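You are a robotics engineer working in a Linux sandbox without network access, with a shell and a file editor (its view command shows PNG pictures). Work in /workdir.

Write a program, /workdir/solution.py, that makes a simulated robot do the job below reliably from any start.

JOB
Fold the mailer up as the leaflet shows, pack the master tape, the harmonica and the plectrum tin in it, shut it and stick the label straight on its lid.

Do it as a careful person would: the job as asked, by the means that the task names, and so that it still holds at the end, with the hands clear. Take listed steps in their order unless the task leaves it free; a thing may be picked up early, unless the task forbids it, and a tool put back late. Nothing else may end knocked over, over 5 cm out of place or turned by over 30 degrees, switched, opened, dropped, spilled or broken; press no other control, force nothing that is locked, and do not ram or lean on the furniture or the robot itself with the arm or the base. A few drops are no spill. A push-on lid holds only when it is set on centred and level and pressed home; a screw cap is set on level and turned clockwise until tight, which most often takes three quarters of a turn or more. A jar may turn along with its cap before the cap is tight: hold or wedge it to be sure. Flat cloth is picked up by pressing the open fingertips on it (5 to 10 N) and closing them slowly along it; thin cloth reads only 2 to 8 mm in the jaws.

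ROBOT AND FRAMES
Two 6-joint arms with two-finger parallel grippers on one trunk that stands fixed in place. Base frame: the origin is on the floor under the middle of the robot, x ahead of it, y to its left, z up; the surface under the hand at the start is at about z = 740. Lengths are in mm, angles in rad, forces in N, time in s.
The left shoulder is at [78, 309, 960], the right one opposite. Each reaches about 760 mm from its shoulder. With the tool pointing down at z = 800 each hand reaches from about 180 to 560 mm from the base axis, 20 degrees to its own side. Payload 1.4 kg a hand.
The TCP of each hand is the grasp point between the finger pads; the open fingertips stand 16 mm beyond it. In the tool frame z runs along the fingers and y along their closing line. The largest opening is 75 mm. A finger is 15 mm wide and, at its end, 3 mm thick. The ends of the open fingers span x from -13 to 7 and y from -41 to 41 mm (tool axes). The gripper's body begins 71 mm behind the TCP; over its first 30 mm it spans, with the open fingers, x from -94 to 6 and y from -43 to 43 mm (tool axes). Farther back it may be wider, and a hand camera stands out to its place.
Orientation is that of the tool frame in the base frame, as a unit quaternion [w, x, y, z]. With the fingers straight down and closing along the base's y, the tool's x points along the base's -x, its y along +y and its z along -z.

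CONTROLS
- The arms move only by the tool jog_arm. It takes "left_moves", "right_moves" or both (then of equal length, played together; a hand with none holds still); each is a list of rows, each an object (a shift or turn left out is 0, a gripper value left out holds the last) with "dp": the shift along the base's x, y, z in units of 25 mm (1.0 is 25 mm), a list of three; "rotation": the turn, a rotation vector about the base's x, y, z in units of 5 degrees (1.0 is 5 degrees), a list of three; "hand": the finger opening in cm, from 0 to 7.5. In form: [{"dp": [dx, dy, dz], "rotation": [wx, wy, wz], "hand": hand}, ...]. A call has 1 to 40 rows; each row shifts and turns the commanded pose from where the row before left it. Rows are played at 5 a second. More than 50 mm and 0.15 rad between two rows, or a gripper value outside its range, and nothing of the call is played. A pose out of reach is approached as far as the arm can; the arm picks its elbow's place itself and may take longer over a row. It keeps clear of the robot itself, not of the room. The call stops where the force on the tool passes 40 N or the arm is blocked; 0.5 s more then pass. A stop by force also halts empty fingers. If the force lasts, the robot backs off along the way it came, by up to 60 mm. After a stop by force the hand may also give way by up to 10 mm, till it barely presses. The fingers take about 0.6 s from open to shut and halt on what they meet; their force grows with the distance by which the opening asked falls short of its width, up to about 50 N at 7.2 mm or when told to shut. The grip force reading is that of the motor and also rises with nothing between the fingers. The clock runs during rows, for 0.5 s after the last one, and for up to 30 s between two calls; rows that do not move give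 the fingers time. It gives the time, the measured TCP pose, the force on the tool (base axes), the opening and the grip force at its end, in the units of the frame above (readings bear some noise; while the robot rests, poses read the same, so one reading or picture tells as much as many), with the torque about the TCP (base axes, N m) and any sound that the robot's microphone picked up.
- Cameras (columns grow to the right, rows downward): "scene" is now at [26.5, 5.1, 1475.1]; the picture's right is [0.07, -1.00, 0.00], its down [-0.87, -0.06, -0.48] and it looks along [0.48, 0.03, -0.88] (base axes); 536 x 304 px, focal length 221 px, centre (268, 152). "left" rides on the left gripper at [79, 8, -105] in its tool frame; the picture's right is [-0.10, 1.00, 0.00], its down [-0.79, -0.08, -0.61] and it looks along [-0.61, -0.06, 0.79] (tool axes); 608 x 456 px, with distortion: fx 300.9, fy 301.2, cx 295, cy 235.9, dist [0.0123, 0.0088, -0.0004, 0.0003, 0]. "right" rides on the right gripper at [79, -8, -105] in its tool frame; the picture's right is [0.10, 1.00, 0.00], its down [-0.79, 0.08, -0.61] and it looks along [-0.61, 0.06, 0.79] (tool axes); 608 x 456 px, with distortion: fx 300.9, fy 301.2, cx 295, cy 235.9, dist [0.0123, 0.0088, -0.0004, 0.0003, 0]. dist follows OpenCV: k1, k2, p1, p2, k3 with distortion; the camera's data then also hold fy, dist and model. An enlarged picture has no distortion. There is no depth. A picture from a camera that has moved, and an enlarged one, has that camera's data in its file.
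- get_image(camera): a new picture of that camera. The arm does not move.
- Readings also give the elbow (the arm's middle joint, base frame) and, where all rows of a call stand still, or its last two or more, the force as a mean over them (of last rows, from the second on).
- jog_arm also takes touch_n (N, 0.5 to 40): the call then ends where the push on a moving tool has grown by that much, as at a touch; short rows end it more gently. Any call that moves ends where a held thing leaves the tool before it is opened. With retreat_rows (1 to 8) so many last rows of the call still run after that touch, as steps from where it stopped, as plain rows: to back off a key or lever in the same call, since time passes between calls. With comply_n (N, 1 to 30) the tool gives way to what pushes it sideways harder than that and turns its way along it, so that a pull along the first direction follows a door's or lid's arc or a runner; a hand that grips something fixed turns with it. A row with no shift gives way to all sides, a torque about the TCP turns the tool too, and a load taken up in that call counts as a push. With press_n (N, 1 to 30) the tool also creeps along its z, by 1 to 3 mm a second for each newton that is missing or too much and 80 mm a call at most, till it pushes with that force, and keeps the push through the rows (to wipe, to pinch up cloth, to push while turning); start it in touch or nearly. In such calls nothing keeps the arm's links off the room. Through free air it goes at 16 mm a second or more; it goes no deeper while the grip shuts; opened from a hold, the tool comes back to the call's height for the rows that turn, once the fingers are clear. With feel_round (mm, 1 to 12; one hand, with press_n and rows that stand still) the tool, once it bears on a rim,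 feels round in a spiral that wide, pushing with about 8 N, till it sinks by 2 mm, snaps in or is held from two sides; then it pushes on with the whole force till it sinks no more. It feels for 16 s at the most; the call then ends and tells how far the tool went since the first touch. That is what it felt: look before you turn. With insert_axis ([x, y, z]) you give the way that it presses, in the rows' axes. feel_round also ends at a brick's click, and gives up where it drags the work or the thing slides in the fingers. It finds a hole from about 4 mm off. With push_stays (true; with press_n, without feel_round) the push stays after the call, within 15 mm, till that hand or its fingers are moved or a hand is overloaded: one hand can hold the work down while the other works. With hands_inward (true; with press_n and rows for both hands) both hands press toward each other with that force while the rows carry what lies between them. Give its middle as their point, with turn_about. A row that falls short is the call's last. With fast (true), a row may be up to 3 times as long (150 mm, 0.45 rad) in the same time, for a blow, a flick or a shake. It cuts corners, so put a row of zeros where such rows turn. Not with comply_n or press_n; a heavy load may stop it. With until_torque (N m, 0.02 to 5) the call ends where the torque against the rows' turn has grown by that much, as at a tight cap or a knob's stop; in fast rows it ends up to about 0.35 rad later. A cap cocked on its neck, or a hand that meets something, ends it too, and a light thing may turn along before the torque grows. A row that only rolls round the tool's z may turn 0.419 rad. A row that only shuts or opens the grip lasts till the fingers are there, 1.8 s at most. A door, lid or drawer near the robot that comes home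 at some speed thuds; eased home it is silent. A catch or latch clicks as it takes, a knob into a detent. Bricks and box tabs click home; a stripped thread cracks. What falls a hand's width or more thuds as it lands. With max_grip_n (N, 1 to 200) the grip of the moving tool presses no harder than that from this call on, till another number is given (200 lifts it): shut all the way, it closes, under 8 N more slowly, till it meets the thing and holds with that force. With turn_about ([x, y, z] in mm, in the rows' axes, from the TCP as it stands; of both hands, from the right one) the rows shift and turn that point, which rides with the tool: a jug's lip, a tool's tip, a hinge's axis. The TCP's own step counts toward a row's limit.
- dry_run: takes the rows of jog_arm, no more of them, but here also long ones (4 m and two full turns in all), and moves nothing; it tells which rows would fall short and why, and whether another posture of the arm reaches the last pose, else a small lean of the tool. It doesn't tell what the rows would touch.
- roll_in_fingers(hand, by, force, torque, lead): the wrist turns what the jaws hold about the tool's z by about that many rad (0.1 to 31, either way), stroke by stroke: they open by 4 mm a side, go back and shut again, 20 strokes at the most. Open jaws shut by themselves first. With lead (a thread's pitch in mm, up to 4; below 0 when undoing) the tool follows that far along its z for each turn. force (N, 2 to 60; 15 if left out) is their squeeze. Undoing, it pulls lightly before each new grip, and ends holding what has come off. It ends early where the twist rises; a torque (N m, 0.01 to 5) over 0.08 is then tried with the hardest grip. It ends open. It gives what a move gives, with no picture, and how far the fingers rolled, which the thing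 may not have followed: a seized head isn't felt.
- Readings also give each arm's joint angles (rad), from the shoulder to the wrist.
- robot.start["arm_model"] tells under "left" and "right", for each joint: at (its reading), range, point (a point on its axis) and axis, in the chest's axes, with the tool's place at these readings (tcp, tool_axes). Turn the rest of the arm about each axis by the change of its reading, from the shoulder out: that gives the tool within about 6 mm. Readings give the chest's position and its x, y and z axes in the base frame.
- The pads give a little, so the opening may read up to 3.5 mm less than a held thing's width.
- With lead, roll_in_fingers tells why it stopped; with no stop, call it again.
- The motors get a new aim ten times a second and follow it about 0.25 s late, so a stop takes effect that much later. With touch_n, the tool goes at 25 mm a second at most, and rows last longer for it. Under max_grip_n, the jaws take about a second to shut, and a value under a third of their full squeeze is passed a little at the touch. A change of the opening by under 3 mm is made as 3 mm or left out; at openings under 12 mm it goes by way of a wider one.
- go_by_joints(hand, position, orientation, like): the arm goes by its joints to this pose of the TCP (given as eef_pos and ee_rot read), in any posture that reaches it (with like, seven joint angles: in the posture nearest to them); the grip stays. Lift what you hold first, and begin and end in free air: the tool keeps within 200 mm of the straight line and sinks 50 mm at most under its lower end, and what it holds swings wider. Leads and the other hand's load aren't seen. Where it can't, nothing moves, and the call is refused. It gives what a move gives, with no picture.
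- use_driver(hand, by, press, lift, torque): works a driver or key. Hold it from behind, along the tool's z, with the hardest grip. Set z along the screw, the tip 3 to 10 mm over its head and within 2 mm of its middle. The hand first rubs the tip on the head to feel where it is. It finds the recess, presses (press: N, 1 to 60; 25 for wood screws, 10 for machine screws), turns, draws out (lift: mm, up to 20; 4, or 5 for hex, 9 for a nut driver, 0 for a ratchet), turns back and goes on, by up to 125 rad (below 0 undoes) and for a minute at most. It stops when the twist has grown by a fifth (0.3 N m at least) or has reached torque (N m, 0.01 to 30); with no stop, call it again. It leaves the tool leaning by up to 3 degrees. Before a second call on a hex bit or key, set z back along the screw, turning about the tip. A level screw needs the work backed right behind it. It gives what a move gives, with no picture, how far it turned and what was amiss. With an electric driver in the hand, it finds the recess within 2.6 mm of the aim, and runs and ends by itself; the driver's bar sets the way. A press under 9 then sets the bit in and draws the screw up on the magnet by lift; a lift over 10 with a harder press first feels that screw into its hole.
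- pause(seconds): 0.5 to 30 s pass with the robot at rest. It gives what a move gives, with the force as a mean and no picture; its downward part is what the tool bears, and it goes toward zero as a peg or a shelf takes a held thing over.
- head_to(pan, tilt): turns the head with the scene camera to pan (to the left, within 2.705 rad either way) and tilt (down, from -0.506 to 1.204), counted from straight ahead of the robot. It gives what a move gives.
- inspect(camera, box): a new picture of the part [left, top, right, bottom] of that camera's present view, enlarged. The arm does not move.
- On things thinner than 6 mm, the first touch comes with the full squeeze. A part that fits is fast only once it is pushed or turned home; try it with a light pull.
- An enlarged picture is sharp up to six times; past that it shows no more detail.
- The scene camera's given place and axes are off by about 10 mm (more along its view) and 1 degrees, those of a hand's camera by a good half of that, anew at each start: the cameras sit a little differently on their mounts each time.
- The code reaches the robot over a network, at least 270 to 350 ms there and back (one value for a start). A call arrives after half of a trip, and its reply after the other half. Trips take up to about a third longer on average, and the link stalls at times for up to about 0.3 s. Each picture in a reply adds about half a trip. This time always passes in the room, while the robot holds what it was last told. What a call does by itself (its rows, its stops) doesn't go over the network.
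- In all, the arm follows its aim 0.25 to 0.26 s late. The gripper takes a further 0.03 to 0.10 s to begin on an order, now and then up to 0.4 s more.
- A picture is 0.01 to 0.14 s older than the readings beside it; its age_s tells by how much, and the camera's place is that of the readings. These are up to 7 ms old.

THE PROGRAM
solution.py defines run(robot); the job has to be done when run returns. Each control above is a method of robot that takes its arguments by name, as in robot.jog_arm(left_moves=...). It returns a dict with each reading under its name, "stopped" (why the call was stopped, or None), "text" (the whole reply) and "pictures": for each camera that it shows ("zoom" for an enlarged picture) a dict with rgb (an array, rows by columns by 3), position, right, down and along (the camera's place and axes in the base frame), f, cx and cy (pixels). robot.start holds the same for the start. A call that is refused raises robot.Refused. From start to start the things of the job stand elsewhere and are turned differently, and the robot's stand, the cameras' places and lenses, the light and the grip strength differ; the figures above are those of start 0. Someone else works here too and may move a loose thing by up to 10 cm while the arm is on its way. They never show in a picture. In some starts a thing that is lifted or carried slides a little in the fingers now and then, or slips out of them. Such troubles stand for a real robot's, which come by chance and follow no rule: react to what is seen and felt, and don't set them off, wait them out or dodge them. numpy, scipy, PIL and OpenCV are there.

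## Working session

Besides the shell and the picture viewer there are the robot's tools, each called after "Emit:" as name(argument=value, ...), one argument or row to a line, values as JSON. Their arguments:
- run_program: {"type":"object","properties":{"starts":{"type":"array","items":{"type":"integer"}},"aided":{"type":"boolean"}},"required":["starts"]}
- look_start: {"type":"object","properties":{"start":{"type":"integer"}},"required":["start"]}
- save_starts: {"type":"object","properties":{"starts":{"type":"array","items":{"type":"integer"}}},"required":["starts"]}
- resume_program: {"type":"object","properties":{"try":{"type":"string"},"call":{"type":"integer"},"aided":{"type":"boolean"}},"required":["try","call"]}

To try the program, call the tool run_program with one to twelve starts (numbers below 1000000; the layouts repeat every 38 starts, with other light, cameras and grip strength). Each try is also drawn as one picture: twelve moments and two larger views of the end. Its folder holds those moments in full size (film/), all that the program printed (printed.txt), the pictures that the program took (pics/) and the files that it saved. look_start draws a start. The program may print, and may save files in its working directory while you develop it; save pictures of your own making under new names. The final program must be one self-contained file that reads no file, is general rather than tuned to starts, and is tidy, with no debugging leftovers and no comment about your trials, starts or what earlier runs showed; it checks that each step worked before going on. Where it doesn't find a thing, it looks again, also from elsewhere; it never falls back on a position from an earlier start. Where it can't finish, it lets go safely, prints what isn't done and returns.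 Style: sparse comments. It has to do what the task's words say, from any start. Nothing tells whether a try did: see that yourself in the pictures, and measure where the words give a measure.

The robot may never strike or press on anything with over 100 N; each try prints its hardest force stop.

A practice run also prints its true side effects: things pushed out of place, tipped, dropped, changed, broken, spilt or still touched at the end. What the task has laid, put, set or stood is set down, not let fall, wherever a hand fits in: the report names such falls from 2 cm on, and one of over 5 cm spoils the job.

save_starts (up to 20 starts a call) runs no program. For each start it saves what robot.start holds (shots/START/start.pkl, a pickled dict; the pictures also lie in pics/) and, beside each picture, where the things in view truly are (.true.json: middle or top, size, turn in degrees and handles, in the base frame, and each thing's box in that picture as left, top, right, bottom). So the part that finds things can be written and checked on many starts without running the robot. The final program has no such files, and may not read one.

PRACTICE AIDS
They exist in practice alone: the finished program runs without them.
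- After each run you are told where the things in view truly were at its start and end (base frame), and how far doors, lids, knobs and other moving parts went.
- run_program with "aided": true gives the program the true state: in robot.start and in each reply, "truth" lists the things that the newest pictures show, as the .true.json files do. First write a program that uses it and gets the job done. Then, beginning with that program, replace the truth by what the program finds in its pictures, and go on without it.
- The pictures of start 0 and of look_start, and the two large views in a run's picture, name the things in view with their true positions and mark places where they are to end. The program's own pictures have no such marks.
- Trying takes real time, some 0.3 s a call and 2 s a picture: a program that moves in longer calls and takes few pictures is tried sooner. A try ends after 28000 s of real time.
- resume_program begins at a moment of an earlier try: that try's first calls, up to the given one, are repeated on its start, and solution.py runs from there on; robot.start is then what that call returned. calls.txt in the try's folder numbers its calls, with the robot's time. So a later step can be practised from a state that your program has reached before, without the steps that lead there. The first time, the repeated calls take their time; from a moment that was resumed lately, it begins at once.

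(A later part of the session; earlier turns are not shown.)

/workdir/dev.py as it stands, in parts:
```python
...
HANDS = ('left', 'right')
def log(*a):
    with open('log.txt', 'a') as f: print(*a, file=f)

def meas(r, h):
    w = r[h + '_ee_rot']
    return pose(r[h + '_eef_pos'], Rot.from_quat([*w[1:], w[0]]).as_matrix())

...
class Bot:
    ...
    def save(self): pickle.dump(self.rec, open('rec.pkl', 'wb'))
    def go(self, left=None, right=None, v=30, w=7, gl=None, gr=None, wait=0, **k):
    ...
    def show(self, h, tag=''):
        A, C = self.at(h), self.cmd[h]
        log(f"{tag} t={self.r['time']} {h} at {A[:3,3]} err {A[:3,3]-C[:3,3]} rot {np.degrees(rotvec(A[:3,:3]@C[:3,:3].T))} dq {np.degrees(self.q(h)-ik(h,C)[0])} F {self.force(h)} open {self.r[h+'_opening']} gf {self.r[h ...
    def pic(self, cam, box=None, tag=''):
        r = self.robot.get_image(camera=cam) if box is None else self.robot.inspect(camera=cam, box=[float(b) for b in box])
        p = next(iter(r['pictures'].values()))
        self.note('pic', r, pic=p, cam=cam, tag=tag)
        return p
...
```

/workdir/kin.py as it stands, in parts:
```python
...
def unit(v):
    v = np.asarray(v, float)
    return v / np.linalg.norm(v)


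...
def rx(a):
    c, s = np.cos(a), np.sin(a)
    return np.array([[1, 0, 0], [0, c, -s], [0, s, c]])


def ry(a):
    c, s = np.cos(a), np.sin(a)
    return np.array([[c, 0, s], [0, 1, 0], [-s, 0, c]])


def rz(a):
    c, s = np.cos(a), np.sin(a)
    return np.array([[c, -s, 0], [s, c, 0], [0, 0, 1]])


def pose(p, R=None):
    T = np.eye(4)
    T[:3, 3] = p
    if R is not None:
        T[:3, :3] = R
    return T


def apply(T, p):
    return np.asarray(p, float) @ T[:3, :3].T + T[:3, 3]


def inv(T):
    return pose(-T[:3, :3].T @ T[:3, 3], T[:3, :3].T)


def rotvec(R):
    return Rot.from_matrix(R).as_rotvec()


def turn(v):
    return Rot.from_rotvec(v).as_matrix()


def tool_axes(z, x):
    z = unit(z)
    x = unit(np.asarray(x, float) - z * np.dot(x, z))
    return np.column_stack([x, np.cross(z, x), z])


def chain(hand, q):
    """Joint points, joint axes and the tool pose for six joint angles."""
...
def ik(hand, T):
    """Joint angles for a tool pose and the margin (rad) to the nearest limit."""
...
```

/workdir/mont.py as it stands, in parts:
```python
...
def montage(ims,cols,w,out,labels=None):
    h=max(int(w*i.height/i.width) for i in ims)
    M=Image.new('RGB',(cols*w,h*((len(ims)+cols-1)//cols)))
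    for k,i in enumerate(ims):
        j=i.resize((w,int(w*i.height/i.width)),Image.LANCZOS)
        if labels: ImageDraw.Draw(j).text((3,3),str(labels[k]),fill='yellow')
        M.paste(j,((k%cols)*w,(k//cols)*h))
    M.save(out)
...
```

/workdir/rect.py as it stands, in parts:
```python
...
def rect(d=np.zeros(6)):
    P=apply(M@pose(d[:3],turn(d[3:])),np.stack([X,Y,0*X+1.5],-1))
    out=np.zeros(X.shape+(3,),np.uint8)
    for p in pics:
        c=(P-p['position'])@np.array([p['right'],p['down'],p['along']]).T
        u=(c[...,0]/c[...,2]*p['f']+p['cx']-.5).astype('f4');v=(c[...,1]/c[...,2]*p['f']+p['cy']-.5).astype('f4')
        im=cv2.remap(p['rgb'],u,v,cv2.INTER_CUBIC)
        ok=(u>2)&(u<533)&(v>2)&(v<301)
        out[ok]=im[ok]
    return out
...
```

View /workdir/view/a.png

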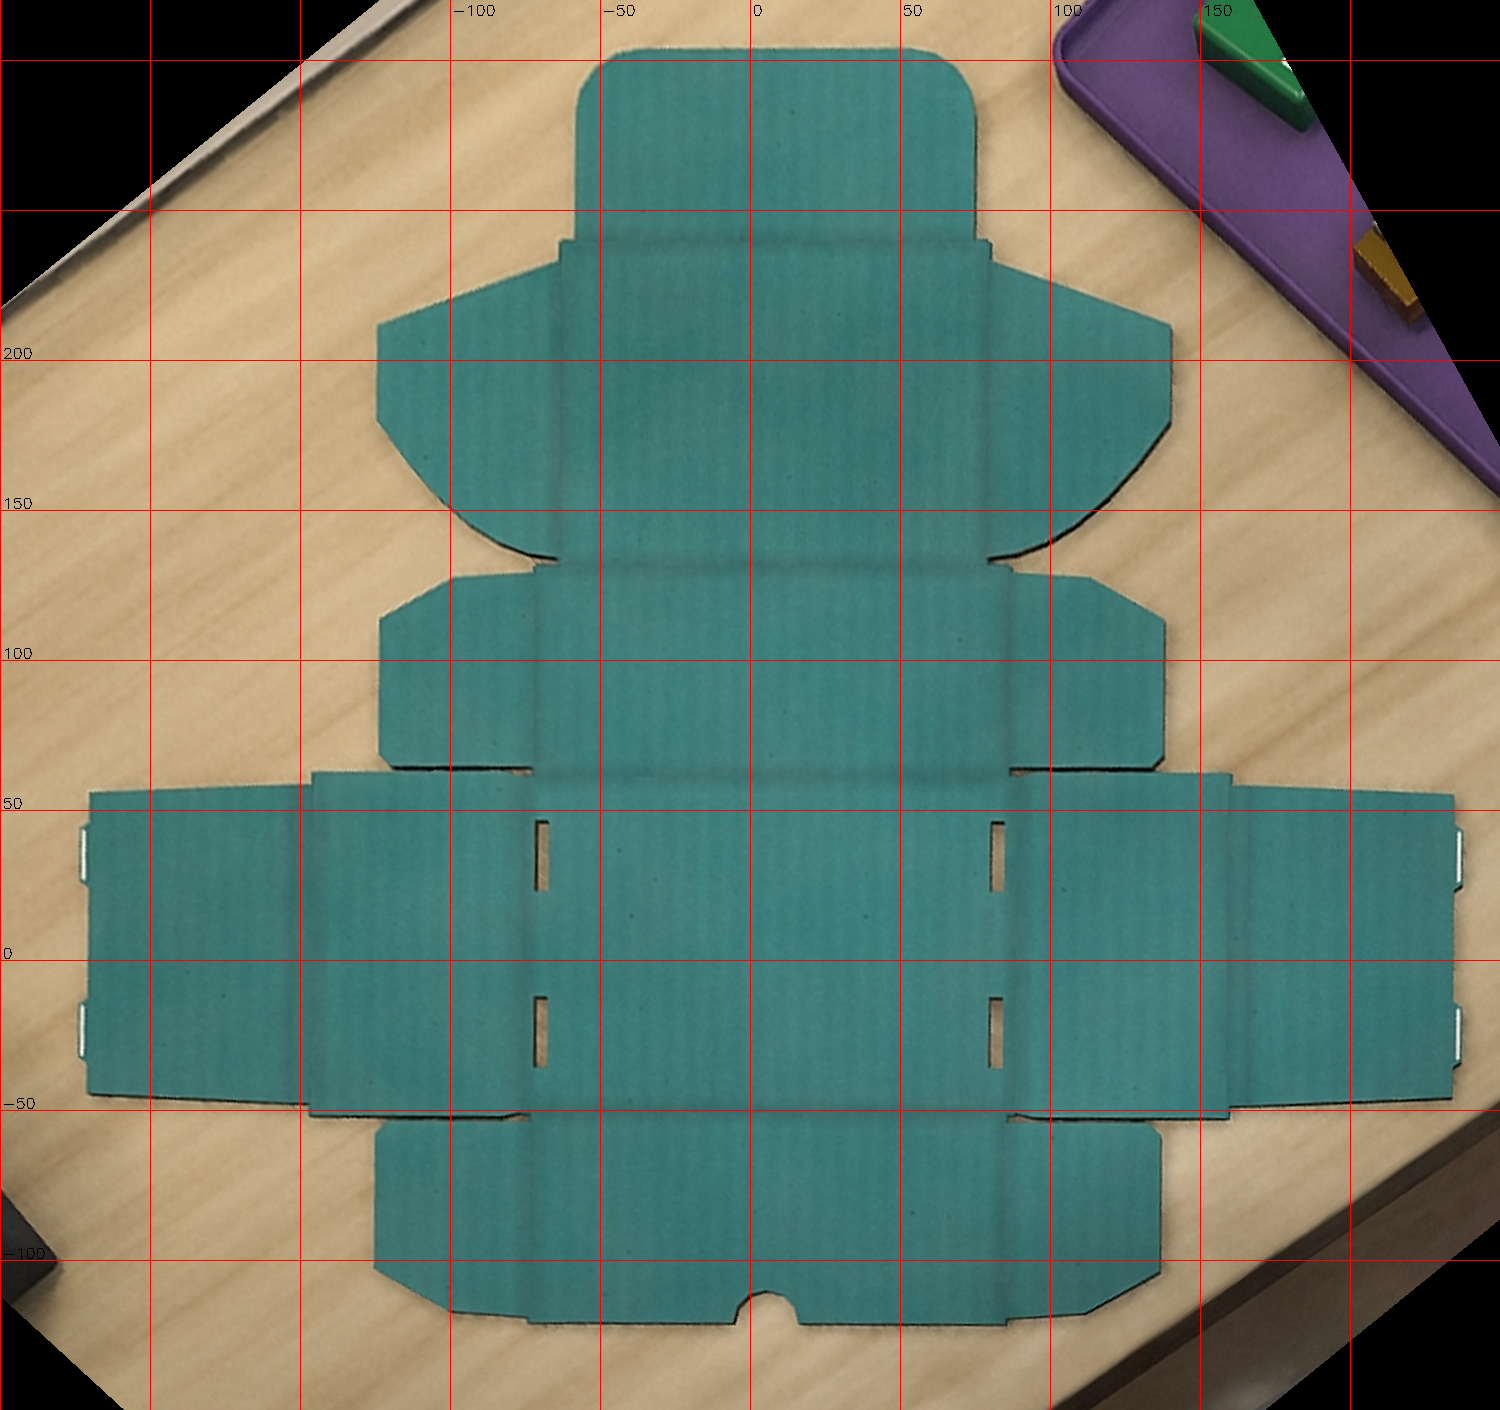

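```bash
cd /workdir; cat > model.py <<'EOF'
import cv2
from scipy.ndimage import map_coordinates
from kin import *


def mirrored(points, sx=1, sy=1):
    return [(x * sx, y * sy) for x, y in points]


def both_sides(half):
    return half + mirrored(half[::-1], -1)


def both_ends(half):
    return half + mirrored(half[::-1], 1, -1)


def make_panels():
    """name: (parent, point on the crease, axis of the crease, outline); x to the right, y toward the lid."""
    panels = {
        'floor': (None, None, None, both_sides([(83.3, -56.5), (83.3, 56.5)])),
        'front': ('floor', (0, -56.5), (-1, 0), both_sides([(80, -56.5), (80, -127.4), (11, -127.4), (9.5, -122), (5.5, -118)])),
        'back': ('floor', (0, 56.5), (1, 0), both_sides([(80, 56.5), (80, 127.2)])),
        'lid': ('back', (0, 127.2), (1, 0), both_sides([(72.3, 127.2), (72.3, 237.2)])),
        'tuck': ('lid', (0, 237.2), (1, 0), both_sides([(67, 237.2), (67, 278), (64.5, 288), (59, 295), (52, 299.5), (43, 301.3)]))}
    ear = [(80, 59.2), (127.5, 59.2), (131.7, 63.5), (131.7, 109.5), (106.5, 123.5), (80, 125.4)]
    wing = [(72.3, 129.5), (83, 130.5), (93, 134.5), (105, 143), (118, 157), (133.2, 175.5), (133.2, 208), (72.3, 229.5)]
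    for s, n in ((-1, 'L'), (1, 'R')):
        for name, parent, x, outline in (
                ('outer', 'floor', 83.3, both_ends([(83.3, 56.5), (91, 57.9), (154.3, 57.9)])),
                ('top', 'outer' + n, 154.3, both_ends([(154.3, 53.7), (161.1, 53.6)])),
                ('inner', 'top' + n, 161.1, both_ends([(161.1, 53.6), (228.7, 50.8)])),
                ('fear', 'front', 80, mirrored(ear, 1, -1)), ('bear', 'back', 80, ear), ('wing', 'lid', 72.3, wing)):
            panels[name + n] = (parent, (s * x, 0), (0, -s), mirrored(outline, s))
    return panels


PANELS = make_panels()
CARD = 1.0


def panel_poses(angles):
    out = {'floor': pose((0, 0, CARD))}
    for name, (parent, point, axis, _) in PANELS.items():
        if parent:
            a = np.radians(angles.get(name, 0))
            R = rx(a * axis[0]) if axis[0] else ry(a * axis[1])
            p = np.array([*point, 0.])
            out[name] = out[parent] @ pose(p - R @ p, R)
    return out


def make_samples(step=4):
    out = {}
    for name, (_, _, _, outline) in PANELS.items():
        a = np.array(outline, float)
        b = np.roll(a, -1, 0)
        way = np.sign(np.sum(a[:, 0] * b[:, 1] - a[:, 1] * b[:, 0]))
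        rows = []
        for p, q in zip(a, b):
            n = int(np.linalg.norm(q - p) / step)
            d = unit(q - p)
            rows += [(*(p + (q - p) * (i + .5) / n), 0, *d * way, 0) for i in range(n)]
        out[name] = np.array(rows)
    return out


SAMPLES = make_samples()


class View:
    def __init__(self, pic):
        self.rgb = pic['rgb']
        self.T = pose(pic['position'], np.column_stack([pic['right'], pic['down'], pic['along']]))
        self.T[:3, :3] = Rot.from_matrix(self.T[:3, :3]).as_matrix()
        self.f = np.array([pic['f'], pic.get('fy', pic['f'])])
        self.c = np.array([pic['cx'], pic['cy']]) - .5
        self.k = pic.get('dist', [0, 0, 0, 0, 0])
        self.size = self.rgb.shape[1::-1]
        smooth = cv2.GaussianBlur(self.rgb.astype('f4'), (0, 0), .8)
        r, g, b = np.moveaxis(smooth, -1, 0)
        self.smooth = smooth
        self.chroma = (g + b) / 2 - r
        self.teal = (self.chroma > .09 * (r + g + b) + 2) & (g - r > .09 * (r + g + b) + 2) & (b - r > .4 * (g - r))

    def project(self, points, T=None):
        c = apply(inv(self.T if T is None else T), points)
        xy = c[..., :2] / np.maximum(c[..., 2:], 10)
        r2 = np.minimum(np.sum(xy ** 2, -1, keepdims=True), 4)
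        k1, k2, p1, p2 = self.k[:4]
        skew = 2 * xy * (xy @ (p2, p1))[..., None] + r2 * (p2, p1)
        return (xy * (1 + k1 * r2 + k2 * r2 ** 2) + skew) * self.f + self.c

    def rays(self, pixels):
        xy = (np.asarray(pixels, float) - self.c) / self.f
        r2 = np.sum(xy ** 2, -1, keepdims=True)
        xy = xy / (1 + self.k[0] * r2 + self.k[1] * r2 ** 2)
        return np.concatenate([xy, np.ones_like(r2)], -1) @ self.T[:3, :3].T

    def on_level(self, pixels, z):
        d = self.rays(pixels)
        return self.T[:3, 3] + d * ((z - self.T[2, 3]) / d[..., 2:])

    def sample(self, image, pixels, order=1):
        return map_coordinates(image, [pixels[..., 1], pixels[..., 0]], order=order, mode='nearest')

    def inside(self, pixels, margin=2):
        return np.all((pixels > margin) & (pixels < np.array(self.size) - 1 - margin), -1)


def silhouette(view, box, angles, T=None):
    mask = np.zeros(view.size[::-1], np.uint8)
    for name, P in panel_poses(angles).items():
        outline = np.array([(x, y, 0) for x, y in PANELS[name][3]])
        uv = view.project(apply(box @ P, outline), T)
        cv2.fillPoly(mask, [np.round(uv * 8).astype(np.int32)], 1, shift=3)
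    return mask


def find_edges(view, box, angles, reach, T=None, names=None):
    """Points of the model's outline, and where the teal ends beside each of them in the picture."""
    mask = silhouette(view, box, angles, T)
    found = {}
    steps = np.arange(-reach - 3, reach + 3.1, .5)
    for name, P in panel_poses(angles).items():
        if names and name not in names:
            continue
        s = SAMPLES[name]
        uv = view.project(apply(box @ P, s[:, :3]), T)
        d = view.project(apply(box @ P, s[:, :3] + s[:, 3:]), T) - uv
        n = d[:, ::-1] * (1, -1) / (np.linalg.norm(d, axis=1, keepdims=True) + 1e-9)
        a, b = (view.sample(mask, uv + k * n, 0).astype(int) for k in (2.5, -2.5))
        n = n * (b - a)[:, None]
        ok = (a != b) & view.inside(uv) & (view.sample(mask, uv + 6 * n, 0) == 0)
        if not ok.any():
            continue
        line = uv[ok, None] + steps[:, None] * n[ok, None]
        chroma, teal = view.sample(view.chroma, line), view.sample(view.teal.astype('f4'), line) > .5
        fall = (chroma[:, 4:-8] - chroma[:, 8:-4])
        good = teal[:, :-12] & ~teal[:, 12:] & view.inside(line[:, 12:]) & view.inside(line[:, :-12])
        if view.hidden is not None:
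            good &= view.sample(view.hidden, line[:, 12:], 0) == 0
        i = np.argmax(fall * good / (1 + (steps[6:-6] / reach) ** 2), 1).clip(1, fall.shape[1] - 2)
        j = np.arange(len(i))
        lo, mid, hi = fall[j, i - 1], fall[j, i], fall[j, i + 1]
        shift = steps[6:-6][i] + .25 * np.clip((lo - hi) / np.minimum(lo - 2 * mid + hi, -1e-3), -2, 2)
        keep = good[j, i] & (mid > 3)
        found[name] = (s[ok][keep, :3], n[ok][keep], (uv[ok] + shift[:, None] * n[ok])[keep], ok.sum())
    return found


def edge_errors(view, box, angles, edges, T=None):
    poses = panel_poses(angles)
    out = [np.sum((view.project(apply(box @ poses[name], p), T) - uv) * n, 1) for name, (p, n, uv, _) in edges.items()]
    return np.concatenate(out + [np.zeros(0)])


def fit(views, state, sigma, reaches=(16, 10, 6, 4, 3, 3), names=None):
    """Robust fit of parameters x; state(x) gives the box pose, its angles and the camera poses."""
    sigma = np.asarray(sigma, float)
    x = np.zeros(len(sigma))
    for reach in reaches:
        box, angles, cams = state(x * sigma)
        edges = [find_edges(v, box, angles, reach, T, names) for v, T in zip(views, cams)]

        def errors(y):
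            box, angles, cams = state(y * sigma)
            return np.concatenate([edge_errors(v, box, angles, e, T) for v, e, T in zip(views, edges, cams)])
        for _ in range(3):
            e = errors(x)
            J = np.column_stack([(errors(x + .01 * d) - e) * 100 for d in np.eye(len(x))])
            w = .1 / (1 + (e / (reach / 3)) ** 2) ** 2 * (3 / reach) ** 2
            H = J.T @ (J * w[:, None]) + np.eye(len(x))
            x = x - np.linalg.solve(H, J.T @ (w * e) + x)
    e = errors(x)
    total = sum(v[3] for d in edges for v in d.values())
    return x * sigma, np.linalg.inv(H) * np.outer(sigma, sigma), int(np.sum(np.abs(e) < 1.5)), total


def nudge(x):
    return pose(x[:3], turn(np.radians(x[3:6])))

View.hidden = None
EOF
cat > draw.py <<'EOF'
from model import *
def overlay(view, box, angles, T=None, scale=1):
    im=cv2.resize(view.rgb.copy(),None,fx=scale,fy=scale,interpolation=cv2.INTER_CUBIC)
    for name,P in panel_poses(angles).items():
        uv=view.project(apply(box@P,np.array([(x,y,0) for x,y in PANELS[name][3]])),T)
        cv2.polylines(im,[np.round(((uv+.5)*scale-.5)*8).astype(np.int32)],True,(255,0,0),1,cv2.LINE_AA,3)
    return im
EOF
cat > an1.py <<'EOF'
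from dev import *; from model import *; from draw import *; import mont; from PIL import Image
out={}
for run,M in (('006_start0',pose([412.3,32.1,740],rz(np.radians(-125)))),('006_start15',pose([398.4,3.8,740],rz(np.radians(-56))))):
    rec=pickle.load(open(f'runs/{run}/rec.pkl','rb'))
    vs=[View(r['pic']) for r in rec if r['kind']=='pic' and r['tag']=='tile']
    x,C,n,tot=fit(vs,lambda x:(M,{},[v.T@nudge(x) for v in vs]),[10]*3+[1]*3,(30,20,10,6,4,3,3))
    print('scene',x,n,tot)
    ims=[];data=[]
    for r in rec:
        if r['kind']=='pic' and r['tag']=='cal':
            v=View(r['pic']);h=r['cam']
            A=meas(r['state'],h); mount=inv(A)@v.T
            x,C,n,tot=fit([v],lambda x:(M,{},[A@nudge(x)@mount]),[10]*3+[4]*3,(40,30,20,10,6,4,3,3))
            q=np.delete(r['state'][h+'_joint angles'],2)
            print(h,np.degrees(q).round(0),'tool',x,'base',A[:3,:3]@x[:3],A[:3,:3]@x[3:],n,tot,np.sqrt(np.diag(C)).max().round(1))
            ims.append(Image.fromarray(overlay(v,M,{},A@nudge(x)@mount)))
            data.append((h,q,A,x,C,r['cmd'][h],mount,n,tot))
    out[run]=data
pickle.dump(out,open('an1.pkl','wb'))
mont.montage(ims[:6],3,530,'view/a.png')
EOF
time python3 an1.py | cut -c1-170 | head -30
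```

```text
scene [-5.2  7.7 -2.7  0.5 -0.2 -0.2] 529 543
left [ 44.  41.  66.  80. 103. -23.] tool [ 7.  12.3  1.9 -0.6  2.7  1.9] base [ 8.7 11.3  1.6] [ 2.9  0.9 -1.5] 320 414 1.2
left [34. 60. 48. 78. 85. -2.] tool [ 3.7 11.4  0.2 -1.8  2.5  1.4] base [ 3.4 11.4 -0.9] [ 2.7  0.9 -1.9] 177 318 0.8
left [ 12.  20. 118.  34.  48.  53.] tool [-1.6  7.2  5.1 -3.1  0.  -0.4] base [-3.6  1.5 -8.1] [ 2.4  1.6 -1.1] 254 380 1.2
left [ 42.  39.  77.  62.  80. 100.] tool [-8.9  5.6  4.6 -2.9 -2.6  1. ] base [-0.4  9.8 -6.1] [ 3.6  0.8 -1.5] 239 329 0.8
left [ 37.  21. 124.  11.  76.  58.] tool [-2.4 16.   6.7 -3.6  0.2  1.1] base [ -0.6  11.5 -13.3] [ 3.6  0.8 -0.9] 288 391 0.6
left [ 42.  41.  73.  65.  99. -12.] tool [ 7.  13.9  2.9 -1.   2.7  1.8] base [ 7.3 14.  -0.6] [ 2.9  0.9 -1.3] 268 371 0.9
left [43. 32. 89. 64. 89. 36.] tool [-2.3 16.1  4.1 -3.3  0.8  1.3] base [ 4.  15.9 -3.8] [ 3.2  0.4 -1.5] 281 410 1.0
left [ 13.  18. 126.  25.  51.  33.] tool [ 0.1  9.   5.1 -2.7  1.1 -0.3] base [-2.5  3.3 -9.5] [ 2.3  1.5 -0.9] 269 396 0.9
left [ 55.  30. 104.  46. 120. -15.] tool [ 9.  15.4  7.1 -0.9  2.3  2.8] base [12.4 14.4  2.7] [ 3.5  0.6 -1.4] 209 376 1.1
left [ 27.  31. 113.  17.  59. 105.] tool [-7.2  4.8  7.4 -3.  -2.7  0. ] base [ -2.1   2.5 -10.9] [ 3.5  1.6 -1.1] 231 266 0.8
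left [ 23.  33. 105.  34.  67.   6.] tool [ 4.1 11.2  2.9 -1.8  2.4  0.4] base [-0.6  9.7 -7.5] [ 2.5  1.4 -1.1] 252 392 0.5
left [ 43.  26. 103.  34.  92. 101.] tool [-9.2  9.1  9.2 -3.  -2.5  1.7] base [ -0.5  10.8 -11.5] [ 4.   1.1 -1. ] 286 344 0.7
left [ 25.  22. 106.  51.  62.   4.] tool [ 2.2 11.   1.1 -1.9  2.1  0.4] base [ 1.2  9.4 -6.1] [ 2.4  0.8 -1.4] 269 390 1.2
left [ 28.  20. 115.  36.  66.  34.] tool [-1.2 13.7  3.  -3.   1.1  0.3] base [-0.2 11.2 -8.5] [ 2.8  1.  -1. ] 256 409 0.8
right [ 30.  29. 116.   8.  57.  94.] tool [-1.4 -2.5 -1.   0.1 -1.9 -2.6] base [-1.3 -2.5 -1. ] [-1.7 -2.4  1.2] 231 307 0.8
right [36. 42. 77. 55. 78. 92.] tool [-0.2 -0.1 -0.6 -0.1 -1.9 -2.3] base [ 0.1 -0.3  0.6] [-1.4 -1.7  2.1] 232 373 0.9
right [ 56.  31. 104.  39. 114.  -5.] tool [ 0.5 -0.8 -4.1  1.9  0.6 -2.5] base [-1.2 -0.1  4. ] [-2.3 -0.9  1.9] 263 379 0.6
right [41. 34. 92. 45. 83. 67.] tool [ 1.9 -0.8 -0.1  1.1 -1.6 -2.9] base [-2.   0.1  0. ] [-1.8 -1.5  2.6] 269 375 0.7
right [36. 35. 98. 27. 79. 78.] tool [ 2.2 -2.  -1.2  0.6 -1.9 -2.9] base [-3.1 -0.4  0.5] [-2.1 -1.9  2. ] 135 279 1.2
right [ 34.  37.  91.  50.  80. -33.] tool [ 1.2 -2.4 -2.9  1.6  1.2 -2.3] base [ 1.9 -2.4  2.4] [-1.6 -1.4  2.3] 173 302 0.5
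right [44. 44. 74. 52. 91. 98.] tool [ 0.4 -0.6 -1.  -0.1 -1.8 -2.4] base [-0.8 -0.2  0.9] [-1.7 -1.4  2.1] 238 335 0.9
right [ 14.  29. 111.  34.  46.  25.] tool [ 1.6 -2.7 -0.4  1.7 -0.5 -2.8] base [-2.1 -2.1 -1.2] [-1.5 -2.2  2. ] 234 374 0.7
right [44. 48. 70. 66. 85. -1.] tool [-1.9 -1.4 -2.8  2.   0.1 -2.4] base [2.6 0.3 2.6] [-1.2 -1.4  2.5] 140 283 0.7
right [26. 34. 95. 46. 64. 34.] tool [ 1.4 -1.9 -0.4  1.8 -0.6 -2.8] base [-1.6 -1.8 -0.2] [-1.5 -1.6  2.5] 239 361 0.7
right [ 23.  31. 103.  39.  55.  39.] tool [ 1.3 -2.5  0.3  1.7 -0.7 -2.8] base [-1.9 -1.7 -1.2] [-1.4 -1.9  2.3] 231 355 0.7
right [30. 35. 99. 36. 68. 60.] tool [-0.3 -2.2 -1.5  1.1 -1.5 -2.6] base [-0.7 -2.5  0.5] [-1.6 -1.8  2.1] 169 343 0.7
right [ 52.  32.  89.  58. 105.  19.] tool [-0.9  0.8 -2.7  1.8 -0.3 -2.3] base [-0.3  1.6  2.5] [-1.8 -0.9  2.1] 275 372 0.8
right [33. 37. 92. 33. 68. 95.] tool [ 1.4 -3.   0.6  0.2 -1.9 -2.8] base [-3.2 -0.  -0.8] [-1.8 -2.   2.1] 197 345 1.0
scene [ 7.5  3.2  5.1  1.1 -0.1  0.3] 428 446
real	0m11.380s
user	0m11.327s
sys	0m0.182s
```

```bash
cd /workdir; cat > an2.py <<'EOF'
from dev import *; from model import *
from scipy.optimize import least_squares
D=pickle.load(open('an1.pkl','rb'))
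def grav(h,q):
    P,A,T=chain(h,q)
    masses=[(1,(P[1]+P[2])/2,1.4),(2,(P[2]+P[3])/2,1.0),(3,P[4],.45),(4,P[5],.4),(5,apply(T,(-30,0,-100)),.8)]
    return np.array([sum(np.cross((c-P[j])/1000,[0,0,-9.81*m])@A[j] for k,c,m in masses if k>=j) for j in range(6)])
for run,data in D.items():
  for hand in HANDS:
    d=[e for e in data if e[0]==hand and e[7]>.4*e[8]]
    G=[grav(hand,e[1]) for e in d]
    for terms in (['base','cam'],['off','cam'],['base','off','cam'],['base','off','cam','flex'],['base','off','cam','lash'],['base','off','cam','flex','lash']):
        sg={'base':[10]*3+[3]*3,'off':[2]*6,'cam':[4]*3+[.5]*3,'flex':[.3]*6,'lash':[.3]*6}
        sig=np.concatenate([sg[t] for t in terms])
        def res(y,raw=False):
            p={t:(y*sig)[6*i:6*i+6] for i,t in enumerate(terms)};z=np.zeros(6);out=[]
            for (h,q,A,x,C,cmd,mount,n,tot),g in zip(d,G):
                lag=np.degrees(ik(h,cmd)[0]-ik(h,A)[0])
                qq=ik(h,A)[0]+np.radians(p.get('off',z)+p.get('flex',z)*g+p.get('lash',z)*np.clip(lag/.4,-1,1))
                B=pose([380,0,800]);T=B@nudge(p.get('base',z))@inv(B)@chain(h,qq)[2]@nudge(p['cam'])
                E=inv(A@nudge(x))@T; e=np.r_[E[:3,3],np.degrees(rotvec(E[:3,:3]))]
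                out.append(e if raw else np.linalg.solve(np.linalg.cholesky(C+np.diag([.3]*3+[.1]*3)**2),e))
            return np.array(out) if raw else np.r_[np.concatenate(out),y]
        s=least_squares(res,np.zeros(len(sig)))
        print(run[4:],hand,len(d),'+'.join(terms),'cost %.0f'%s.cost,res(s.x,True).std(0).round(2).tolist(), (s.x*sig).round(1).tolist() if len(terms)==5 else '')
EOF
python3 an2.py
```

```text
start0 left 14 base+cam cost 830 [1.83, 2.01, 4.25, 0.39, 0.45, 0.29] 
start0 left 14 off+cam cost 353 [1.76, 2.76, 1.54, 0.49, 0.45, 0.22] 
start0 left 14 base+off+cam cost 57 [0.66, 0.59, 0.58, 0.14, 0.12, 0.18] 
start0 left 14 base+off+cam+flex cost 42 [0.59, 0.59, 0.51, 0.1, 0.07, 0.14] 
start0 left 14 base+off+cam+lash cost 23 [0.41, 0.4, 0.48, 0.11, 0.11, 0.11] 
start0 left 14 base+off+cam+flex+lash cost 18 [0.39, 0.37, 0.39, 0.09, 0.08, 0.09] [11.3, -6.4, 3.5, 0.0, -0.8, -1.1, -0.5, -0.1, 1.2, 2.3, 1.1, -0.9, 2.4, 3.7, 3.1, -0.1, -0.4, 0.0, 0.0, 0.0, -0.0, 0.4, 0.3, 0.1, -0.1, -0.1, 0.1, 0.2, -0.0, -0.0]
start0 right 14 base+cam cost 189 [1.13, 0.83, 1.31, 0.18, 0.29, 0.21] 
start0 right 14 off+cam cost 99 [1.21, 0.84, 0.53, 0.13, 0.36, 0.21] 
start0 right 14 base+off+cam cost 64 [0.84, 0.61, 0.41, 0.11, 0.18, 0.17] 
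start0 right 14 base+off+cam+flex cost 54 [0.79, 0.55, 0.38, 0.1, 0.17, 0.17] 
start0 right 14 base+off+cam+lash cost 24 [0.26, 0.45, 0.23, 0.07, 0.15, 0.1] 
start0 right 14 base+off+cam+flex+lash cost 21 [0.29, 0.38, 0.23, 0.06, 0.15, 0.08] [1.3, 3.1, -0.4, -0.4, -0.4, -0.2, 0.3, 0.0, 0.3, -0.8, 1.4, -2.2, 0.9, 1.4, -6.4, -0.0, 0.2, -0.2, -0.0, -0.0, 0.1, 0.3, 0.3, 0.0, -0.2, -0.1, -0.0, -0.1, 0.0, -0.1]
start15 left 14 base+cam cost 550 [1.55, 1.88, 2.69, 0.67, 0.37, 0.34] 
start15 left 14 off+cam cost 201 [1.55, 1.84, 0.97, 0.42, 0.54, 0.32] 
start15 left 14 base+off+cam cost 42 [0.67, 0.37, 0.36, 0.14, 0.12, 0.16] 
start15 left 14 base+off+cam+flex cost 36 [0.63, 0.34, 0.32, 0.12, 0.11, 0.13] 
start15 left 14 base+off+cam+lash cost 25 [0.46, 0.4, 0.32, 0.11, 0.1, 0.11] 
start15 left 14 base+off+cam+flex+lash cost 20 [0.44, 0.34, 0.28, 0.09, 0.1, 0.09] [-6.0, -1.0, 6.0, 0.2, -0.7, 0.9, 1.0, -0.2, 0.1, -3.2, 2.2, 1.7, -6.2, 0.1, -0.6, 0.4, -0.5, -0.1, 0.0, 0.0, 0.1, 0.3, 0.4, 0.1, -0.1, -0.0, -0.0, -0.1, -0.1, -0.0]
start15 right 13 base+cam cost 759 [2.82, 2.17, 2.42, 0.85, 0.41, 0.34] 
start15 right 13 off+cam cost 421 [1.3, 2.67, 1.95, 0.5, 0.52, 0.28] 
start15 right 13 base+off+cam cost 99 [1.02, 0.77, 0.9, 0.11, 0.14, 0.19] 
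start15 right 13 base+off+cam+flex cost 86 [0.95, 0.72, 0.9, 0.11, 0.11, 0.19] 
start15 right 13 base+off+cam+lash cost 30 [0.45, 0.46, 0.58, 0.12, 0.12, 0.1] 
start15 right 13 base+off+cam+flex+lash cost 26 [0.41, 0.43, 0.59, 0.11, 0.1, 0.08] [17.7, 5.7, -3.6, -0.3, -1.1, 1.3, -1.9, 0.4, -0.3, 4.7, -1.8, -2.3, 2.8, 1.2, 1.5, 0.2, -0.7, -0.2, -0.0, 0.0, 0.2, 0.2, 0.2, -0.0, -0.2, -0.1, -0.1, -0.1, -0.0, -0.1]
```

```bash
cd /workdir; cat > solution.py <<'EOF'
import sys
sys.path.insert(0,'/workdir')
from dev import *
from model import *
def run(robot):
    b=Bot(robot)
    sc=View(b.r['pictures']['scene'])
    p=np.array([330,30,960.]); d=unit(p-sc.T[:3,3]); z=unit(np.array([0,-1,0])-d*(-d[1]))
    b.go(left=pose([330,200,960],tool_axes([0,0,-1],[-1,0,0])))
    for name,x in (('side',np.cross(z,d)),('side',np.cross(d,z)),('cam',-d),('under',d)):
        T=pose(p,tool_axes(z,x)); q,m=ik('left',T); log(name,np.degrees(q),m)
        if m<.02: continue
        q0=ik('left',b.cmd['left'])[0]
        b.go(left=[chain('left',q0+(q-q0)*t)[2] for t in np.linspace(0,1,9)[1:]],wait=2)
        for g in (75,0):
            b.go(gl=g,wait=5); b.show('left')
            for off,w in ((-110,75),(-40,45)):
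                c=sc.project(apply(T,(-20,0,off)))
                b.pic('scene',[c[0]-w,c[1]-w*.567,c[0]+w,c[1]+w*.567],name)
    b.save()
EOF
```

```text
(no output)
```

Emit:
run_program(
  starts=[0],
)

```text
start 0: the program ran to its end; ended at 26 s after 15 calls; force stops 0; side effects: none; picture: runs/007_start0/film.png
truly, at the start (base frame, mm): mailer middle [412.0, 32.0, 741.0], turned -125.0 degrees; master tape middle [385.0, -328.0, 752.0], turned -75.0 degrees; mailer inside top [415.0, 30.0, 743.0], turned -125.0 degrees; harmonica middle [478.0, -308.0, 753.0], turned -82.0 degrees; plectrum tin middle [563.0, -289.0, 752.0], turned -72.0 degrees; label middle [466.0, 350.0, 815.0], turned -84.0 degrees; label feeder middle [504.0, 354.0, 777.0], turned -84.0 degrees; mailer left front ear middle [398.0, 171.0, 741.0], turned to -0.0 degrees (shut 90.0, open 0.0); purple post tray middle [470.0, -309.0, 746.0], turned -78.0 degrees; mailer left inner wall middle [524.0, 194.0, 741.0], turned to 0.0 degrees (shut 90.0, open 0.0); mailer left wall top middle [502.0, 162.0, 741.0], turned to 0.0 degrees (shut 90.0, open 0.0); mailer front wall middle [337.0, 85.0, 741.0], turned to 0.0 degrees (shut 90.0, open 0.0); mailer left outer wall middle [480.0, 130.0, 741.0], turned to -0.0 degrees (shut 90.0, open 0.0); mailer right inner wall middle [300.0, -129.0, 741.0], turned to 0.0 degrees (shut 90.0, open 0.0)
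truly, at the end (base frame, mm): mailer middle [412.0, 32.0, 741.0], turned -125.0 degrees; master tape middle [385.0, -328.0, 752.0], turned -75.0 degrees; mailer inside top [415.0, 30.0, 743.0], turned -125.0 degrees; harmonica middle [478.0, -308.0, 753.0], turned -82.0 degrees; plectrum tin middle [563.0, -289.0, 752.0], turned -72.0 degrees; label middle [466.0, 350.0, 815.0], turned -84.0 degrees; mailer front wall middle [337.0, 85.0, 741.0], turned to 0.0 degrees (shut 90.0, open 0.0); mailer right front ear middle [278.0, -2.0, 741.0], turned to -0.0 degrees (shut 90.0, open 0.0); mailer right outer wall middle [344.0, -65.0, 741.0], turned to -0.0 degrees (shut 90.0, open 0.0); mailer right wall top middle [322.0, -97.0, 741.0], turned to 0.0 degrees (shut 90.0, open 0.0); mailer left front ear middle [398.0, 171.0, 741.0], turned to -0.0 degrees (shut 90.0, open 0.0); mailer back wall middle [488.0, -20.0, 741.0], turned to -0.0 degrees (shut 90.0, open 0.0); mailer right back ear middle [427.0, -106.0, 741.0], turned to 0.0 degrees (shut 90.0, open 0.0); mailer right inner wall middle [300.0, -129.0, 741.0], turned to 0.0 degrees (shut 90.0, open 0.0); mailer left outer wall middle [480.0, 130.0, 741.0], turned to -0.0 degrees (shut 90.0, open 0.0); mailer left wall top middle [502.0, 162.0, 741.0], turned to 0.0 degrees (shut 90.0, open 0.0)
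truly, parts that move: mailer left front ear turns from 90 (shut) to 0 (open) degrees: -0 at the start, -0 to -0 on the way, -0 at the end; mailer left inner wall turns from 90 (shut) to 0 (open) degrees: 0 at the start, 0 to 0 on the way, 0 at the end; mailer left wall top turns from 90 (shut) to 0 (open) degrees: 0 at the start, 0 to 0 on the way, 0 at the end; mailer front wall turns from 90 (shut) to 0 (open) degrees: 0 at the start, 0 to 0 on the way, 0 at the end; mailer left outer wall turns from 90 (shut) to 0 (open) degrees: -0 at the start, -0 to -0 on the way, -0 at the end; mailer right inner wall turns from 90 (shut) to 0 (open) degrees: 0 at the start, 0 to 0 on the way, 0 at the end; mailer right front ear turns from 90 (shut) to 0 (open) degrees: -0 at the start, -0 to -0 on the way, -0 at the end; mailer left back ear turns from 90 (shut) to 0 (open) degrees: 0 at the start, 0 to 0 on the way, 0 at the end
```

```bash
cd /workdir; d=$(ls -d runs/* | tail -1); cut -c1-150 $d/log.txt; cat > an3.py <<'EOF'
from dev import *; from model import *; import mont,glob; from PIL import Image
rec=pickle.load(open(sorted(glob.glob('runs/007*'))[-1]+'/rec.pkl','rb'))
ims=[]
for k,r in enumerate([r for r in rec if r['kind']=='pic']):
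    if k%2: continue
    v=View(r['pic']);A=meas(r['state'],'left')
    S=2;Z,U=np.meshgrid(np.arange(-230,40,1/S),np.arange(120,-120,-1/S))
    P=np.stack([U,0*U,Z] if r['tag']=='side' else [0*U,U,Z],-1)
    uv=v.project(apply(A,P)).astype('f4')
    o=cv2.remap(v.rgb,uv[...,0],uv[...,1],cv2.INTER_CUBIC); o=(255*(o/255)**.6).astype('u1')
    for z in range(-200,40,50): cv2.line(o,((z+230)*S,0),((z+230)*S,480),(255,0,0),1)
    for u in range(-100,120,50): cv2.line(o,(0,(120-u)*S),(540,(120-u)*S),(255,0,0),1)
    ims.append(Image.fromarray(o))
mont.montage(ims,3,540,'view/a.png')
EOF
python3 an3.py
```

```text
side [  24.4   25.5  158.3  -89.1   25.7 -124.8] -0.11916419016651902
side [ 18.8  20.2 140.7 -64.9  20.1  53.9] 0.316663716692977
 t=9.0 left at [334.   32.1 962.9] err [4.  2.1 2.9] rot [ 0.2 -0.9  0.7] dq [-0.6 -0.9 -0.4  1.7  0.2 -1.3] F [0.  0.1 1.4] open 75.1 gf 0.0
 t=12.9 left at [334.3  31.8 963.1] err [4.3 1.8 3.1] rot [-0.1 -0.9  0.7] dq [-0.4 -0.5 -0.3  0.4  0.2 -0.6] F [0.2 0.1 1.5] open 0.0 gf 38.8
cam [ 19.5  33.9 144.8 -82.9  20.8 144. ] -0.45500247945811667
under [ 23.4   7.6 153.1 -65.8  24.7 -35. ] 0.381039737861542
 t=20.9 left at [331.2  32.1 955.9] err [ 1.2  2.1 -4.1] rot [ 0.3  1.8 -0. ] dq [-0.5  0.6 -0.2  0.5 -0.5  0.9] F [ 1.8 -0.5 -1.1] open 75.1 gf 0.2
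 t=24.9 left at [331.   32.2 955.9] err [ 1.   2.2 -4.1] rot [ 0.3  1.8 -0. ] dq [-0.5  0.6 -0.2  0.5 -0.6  0.9] F [ 1.5 -0.3 -1.1] open 0.0 gf 38.1
```

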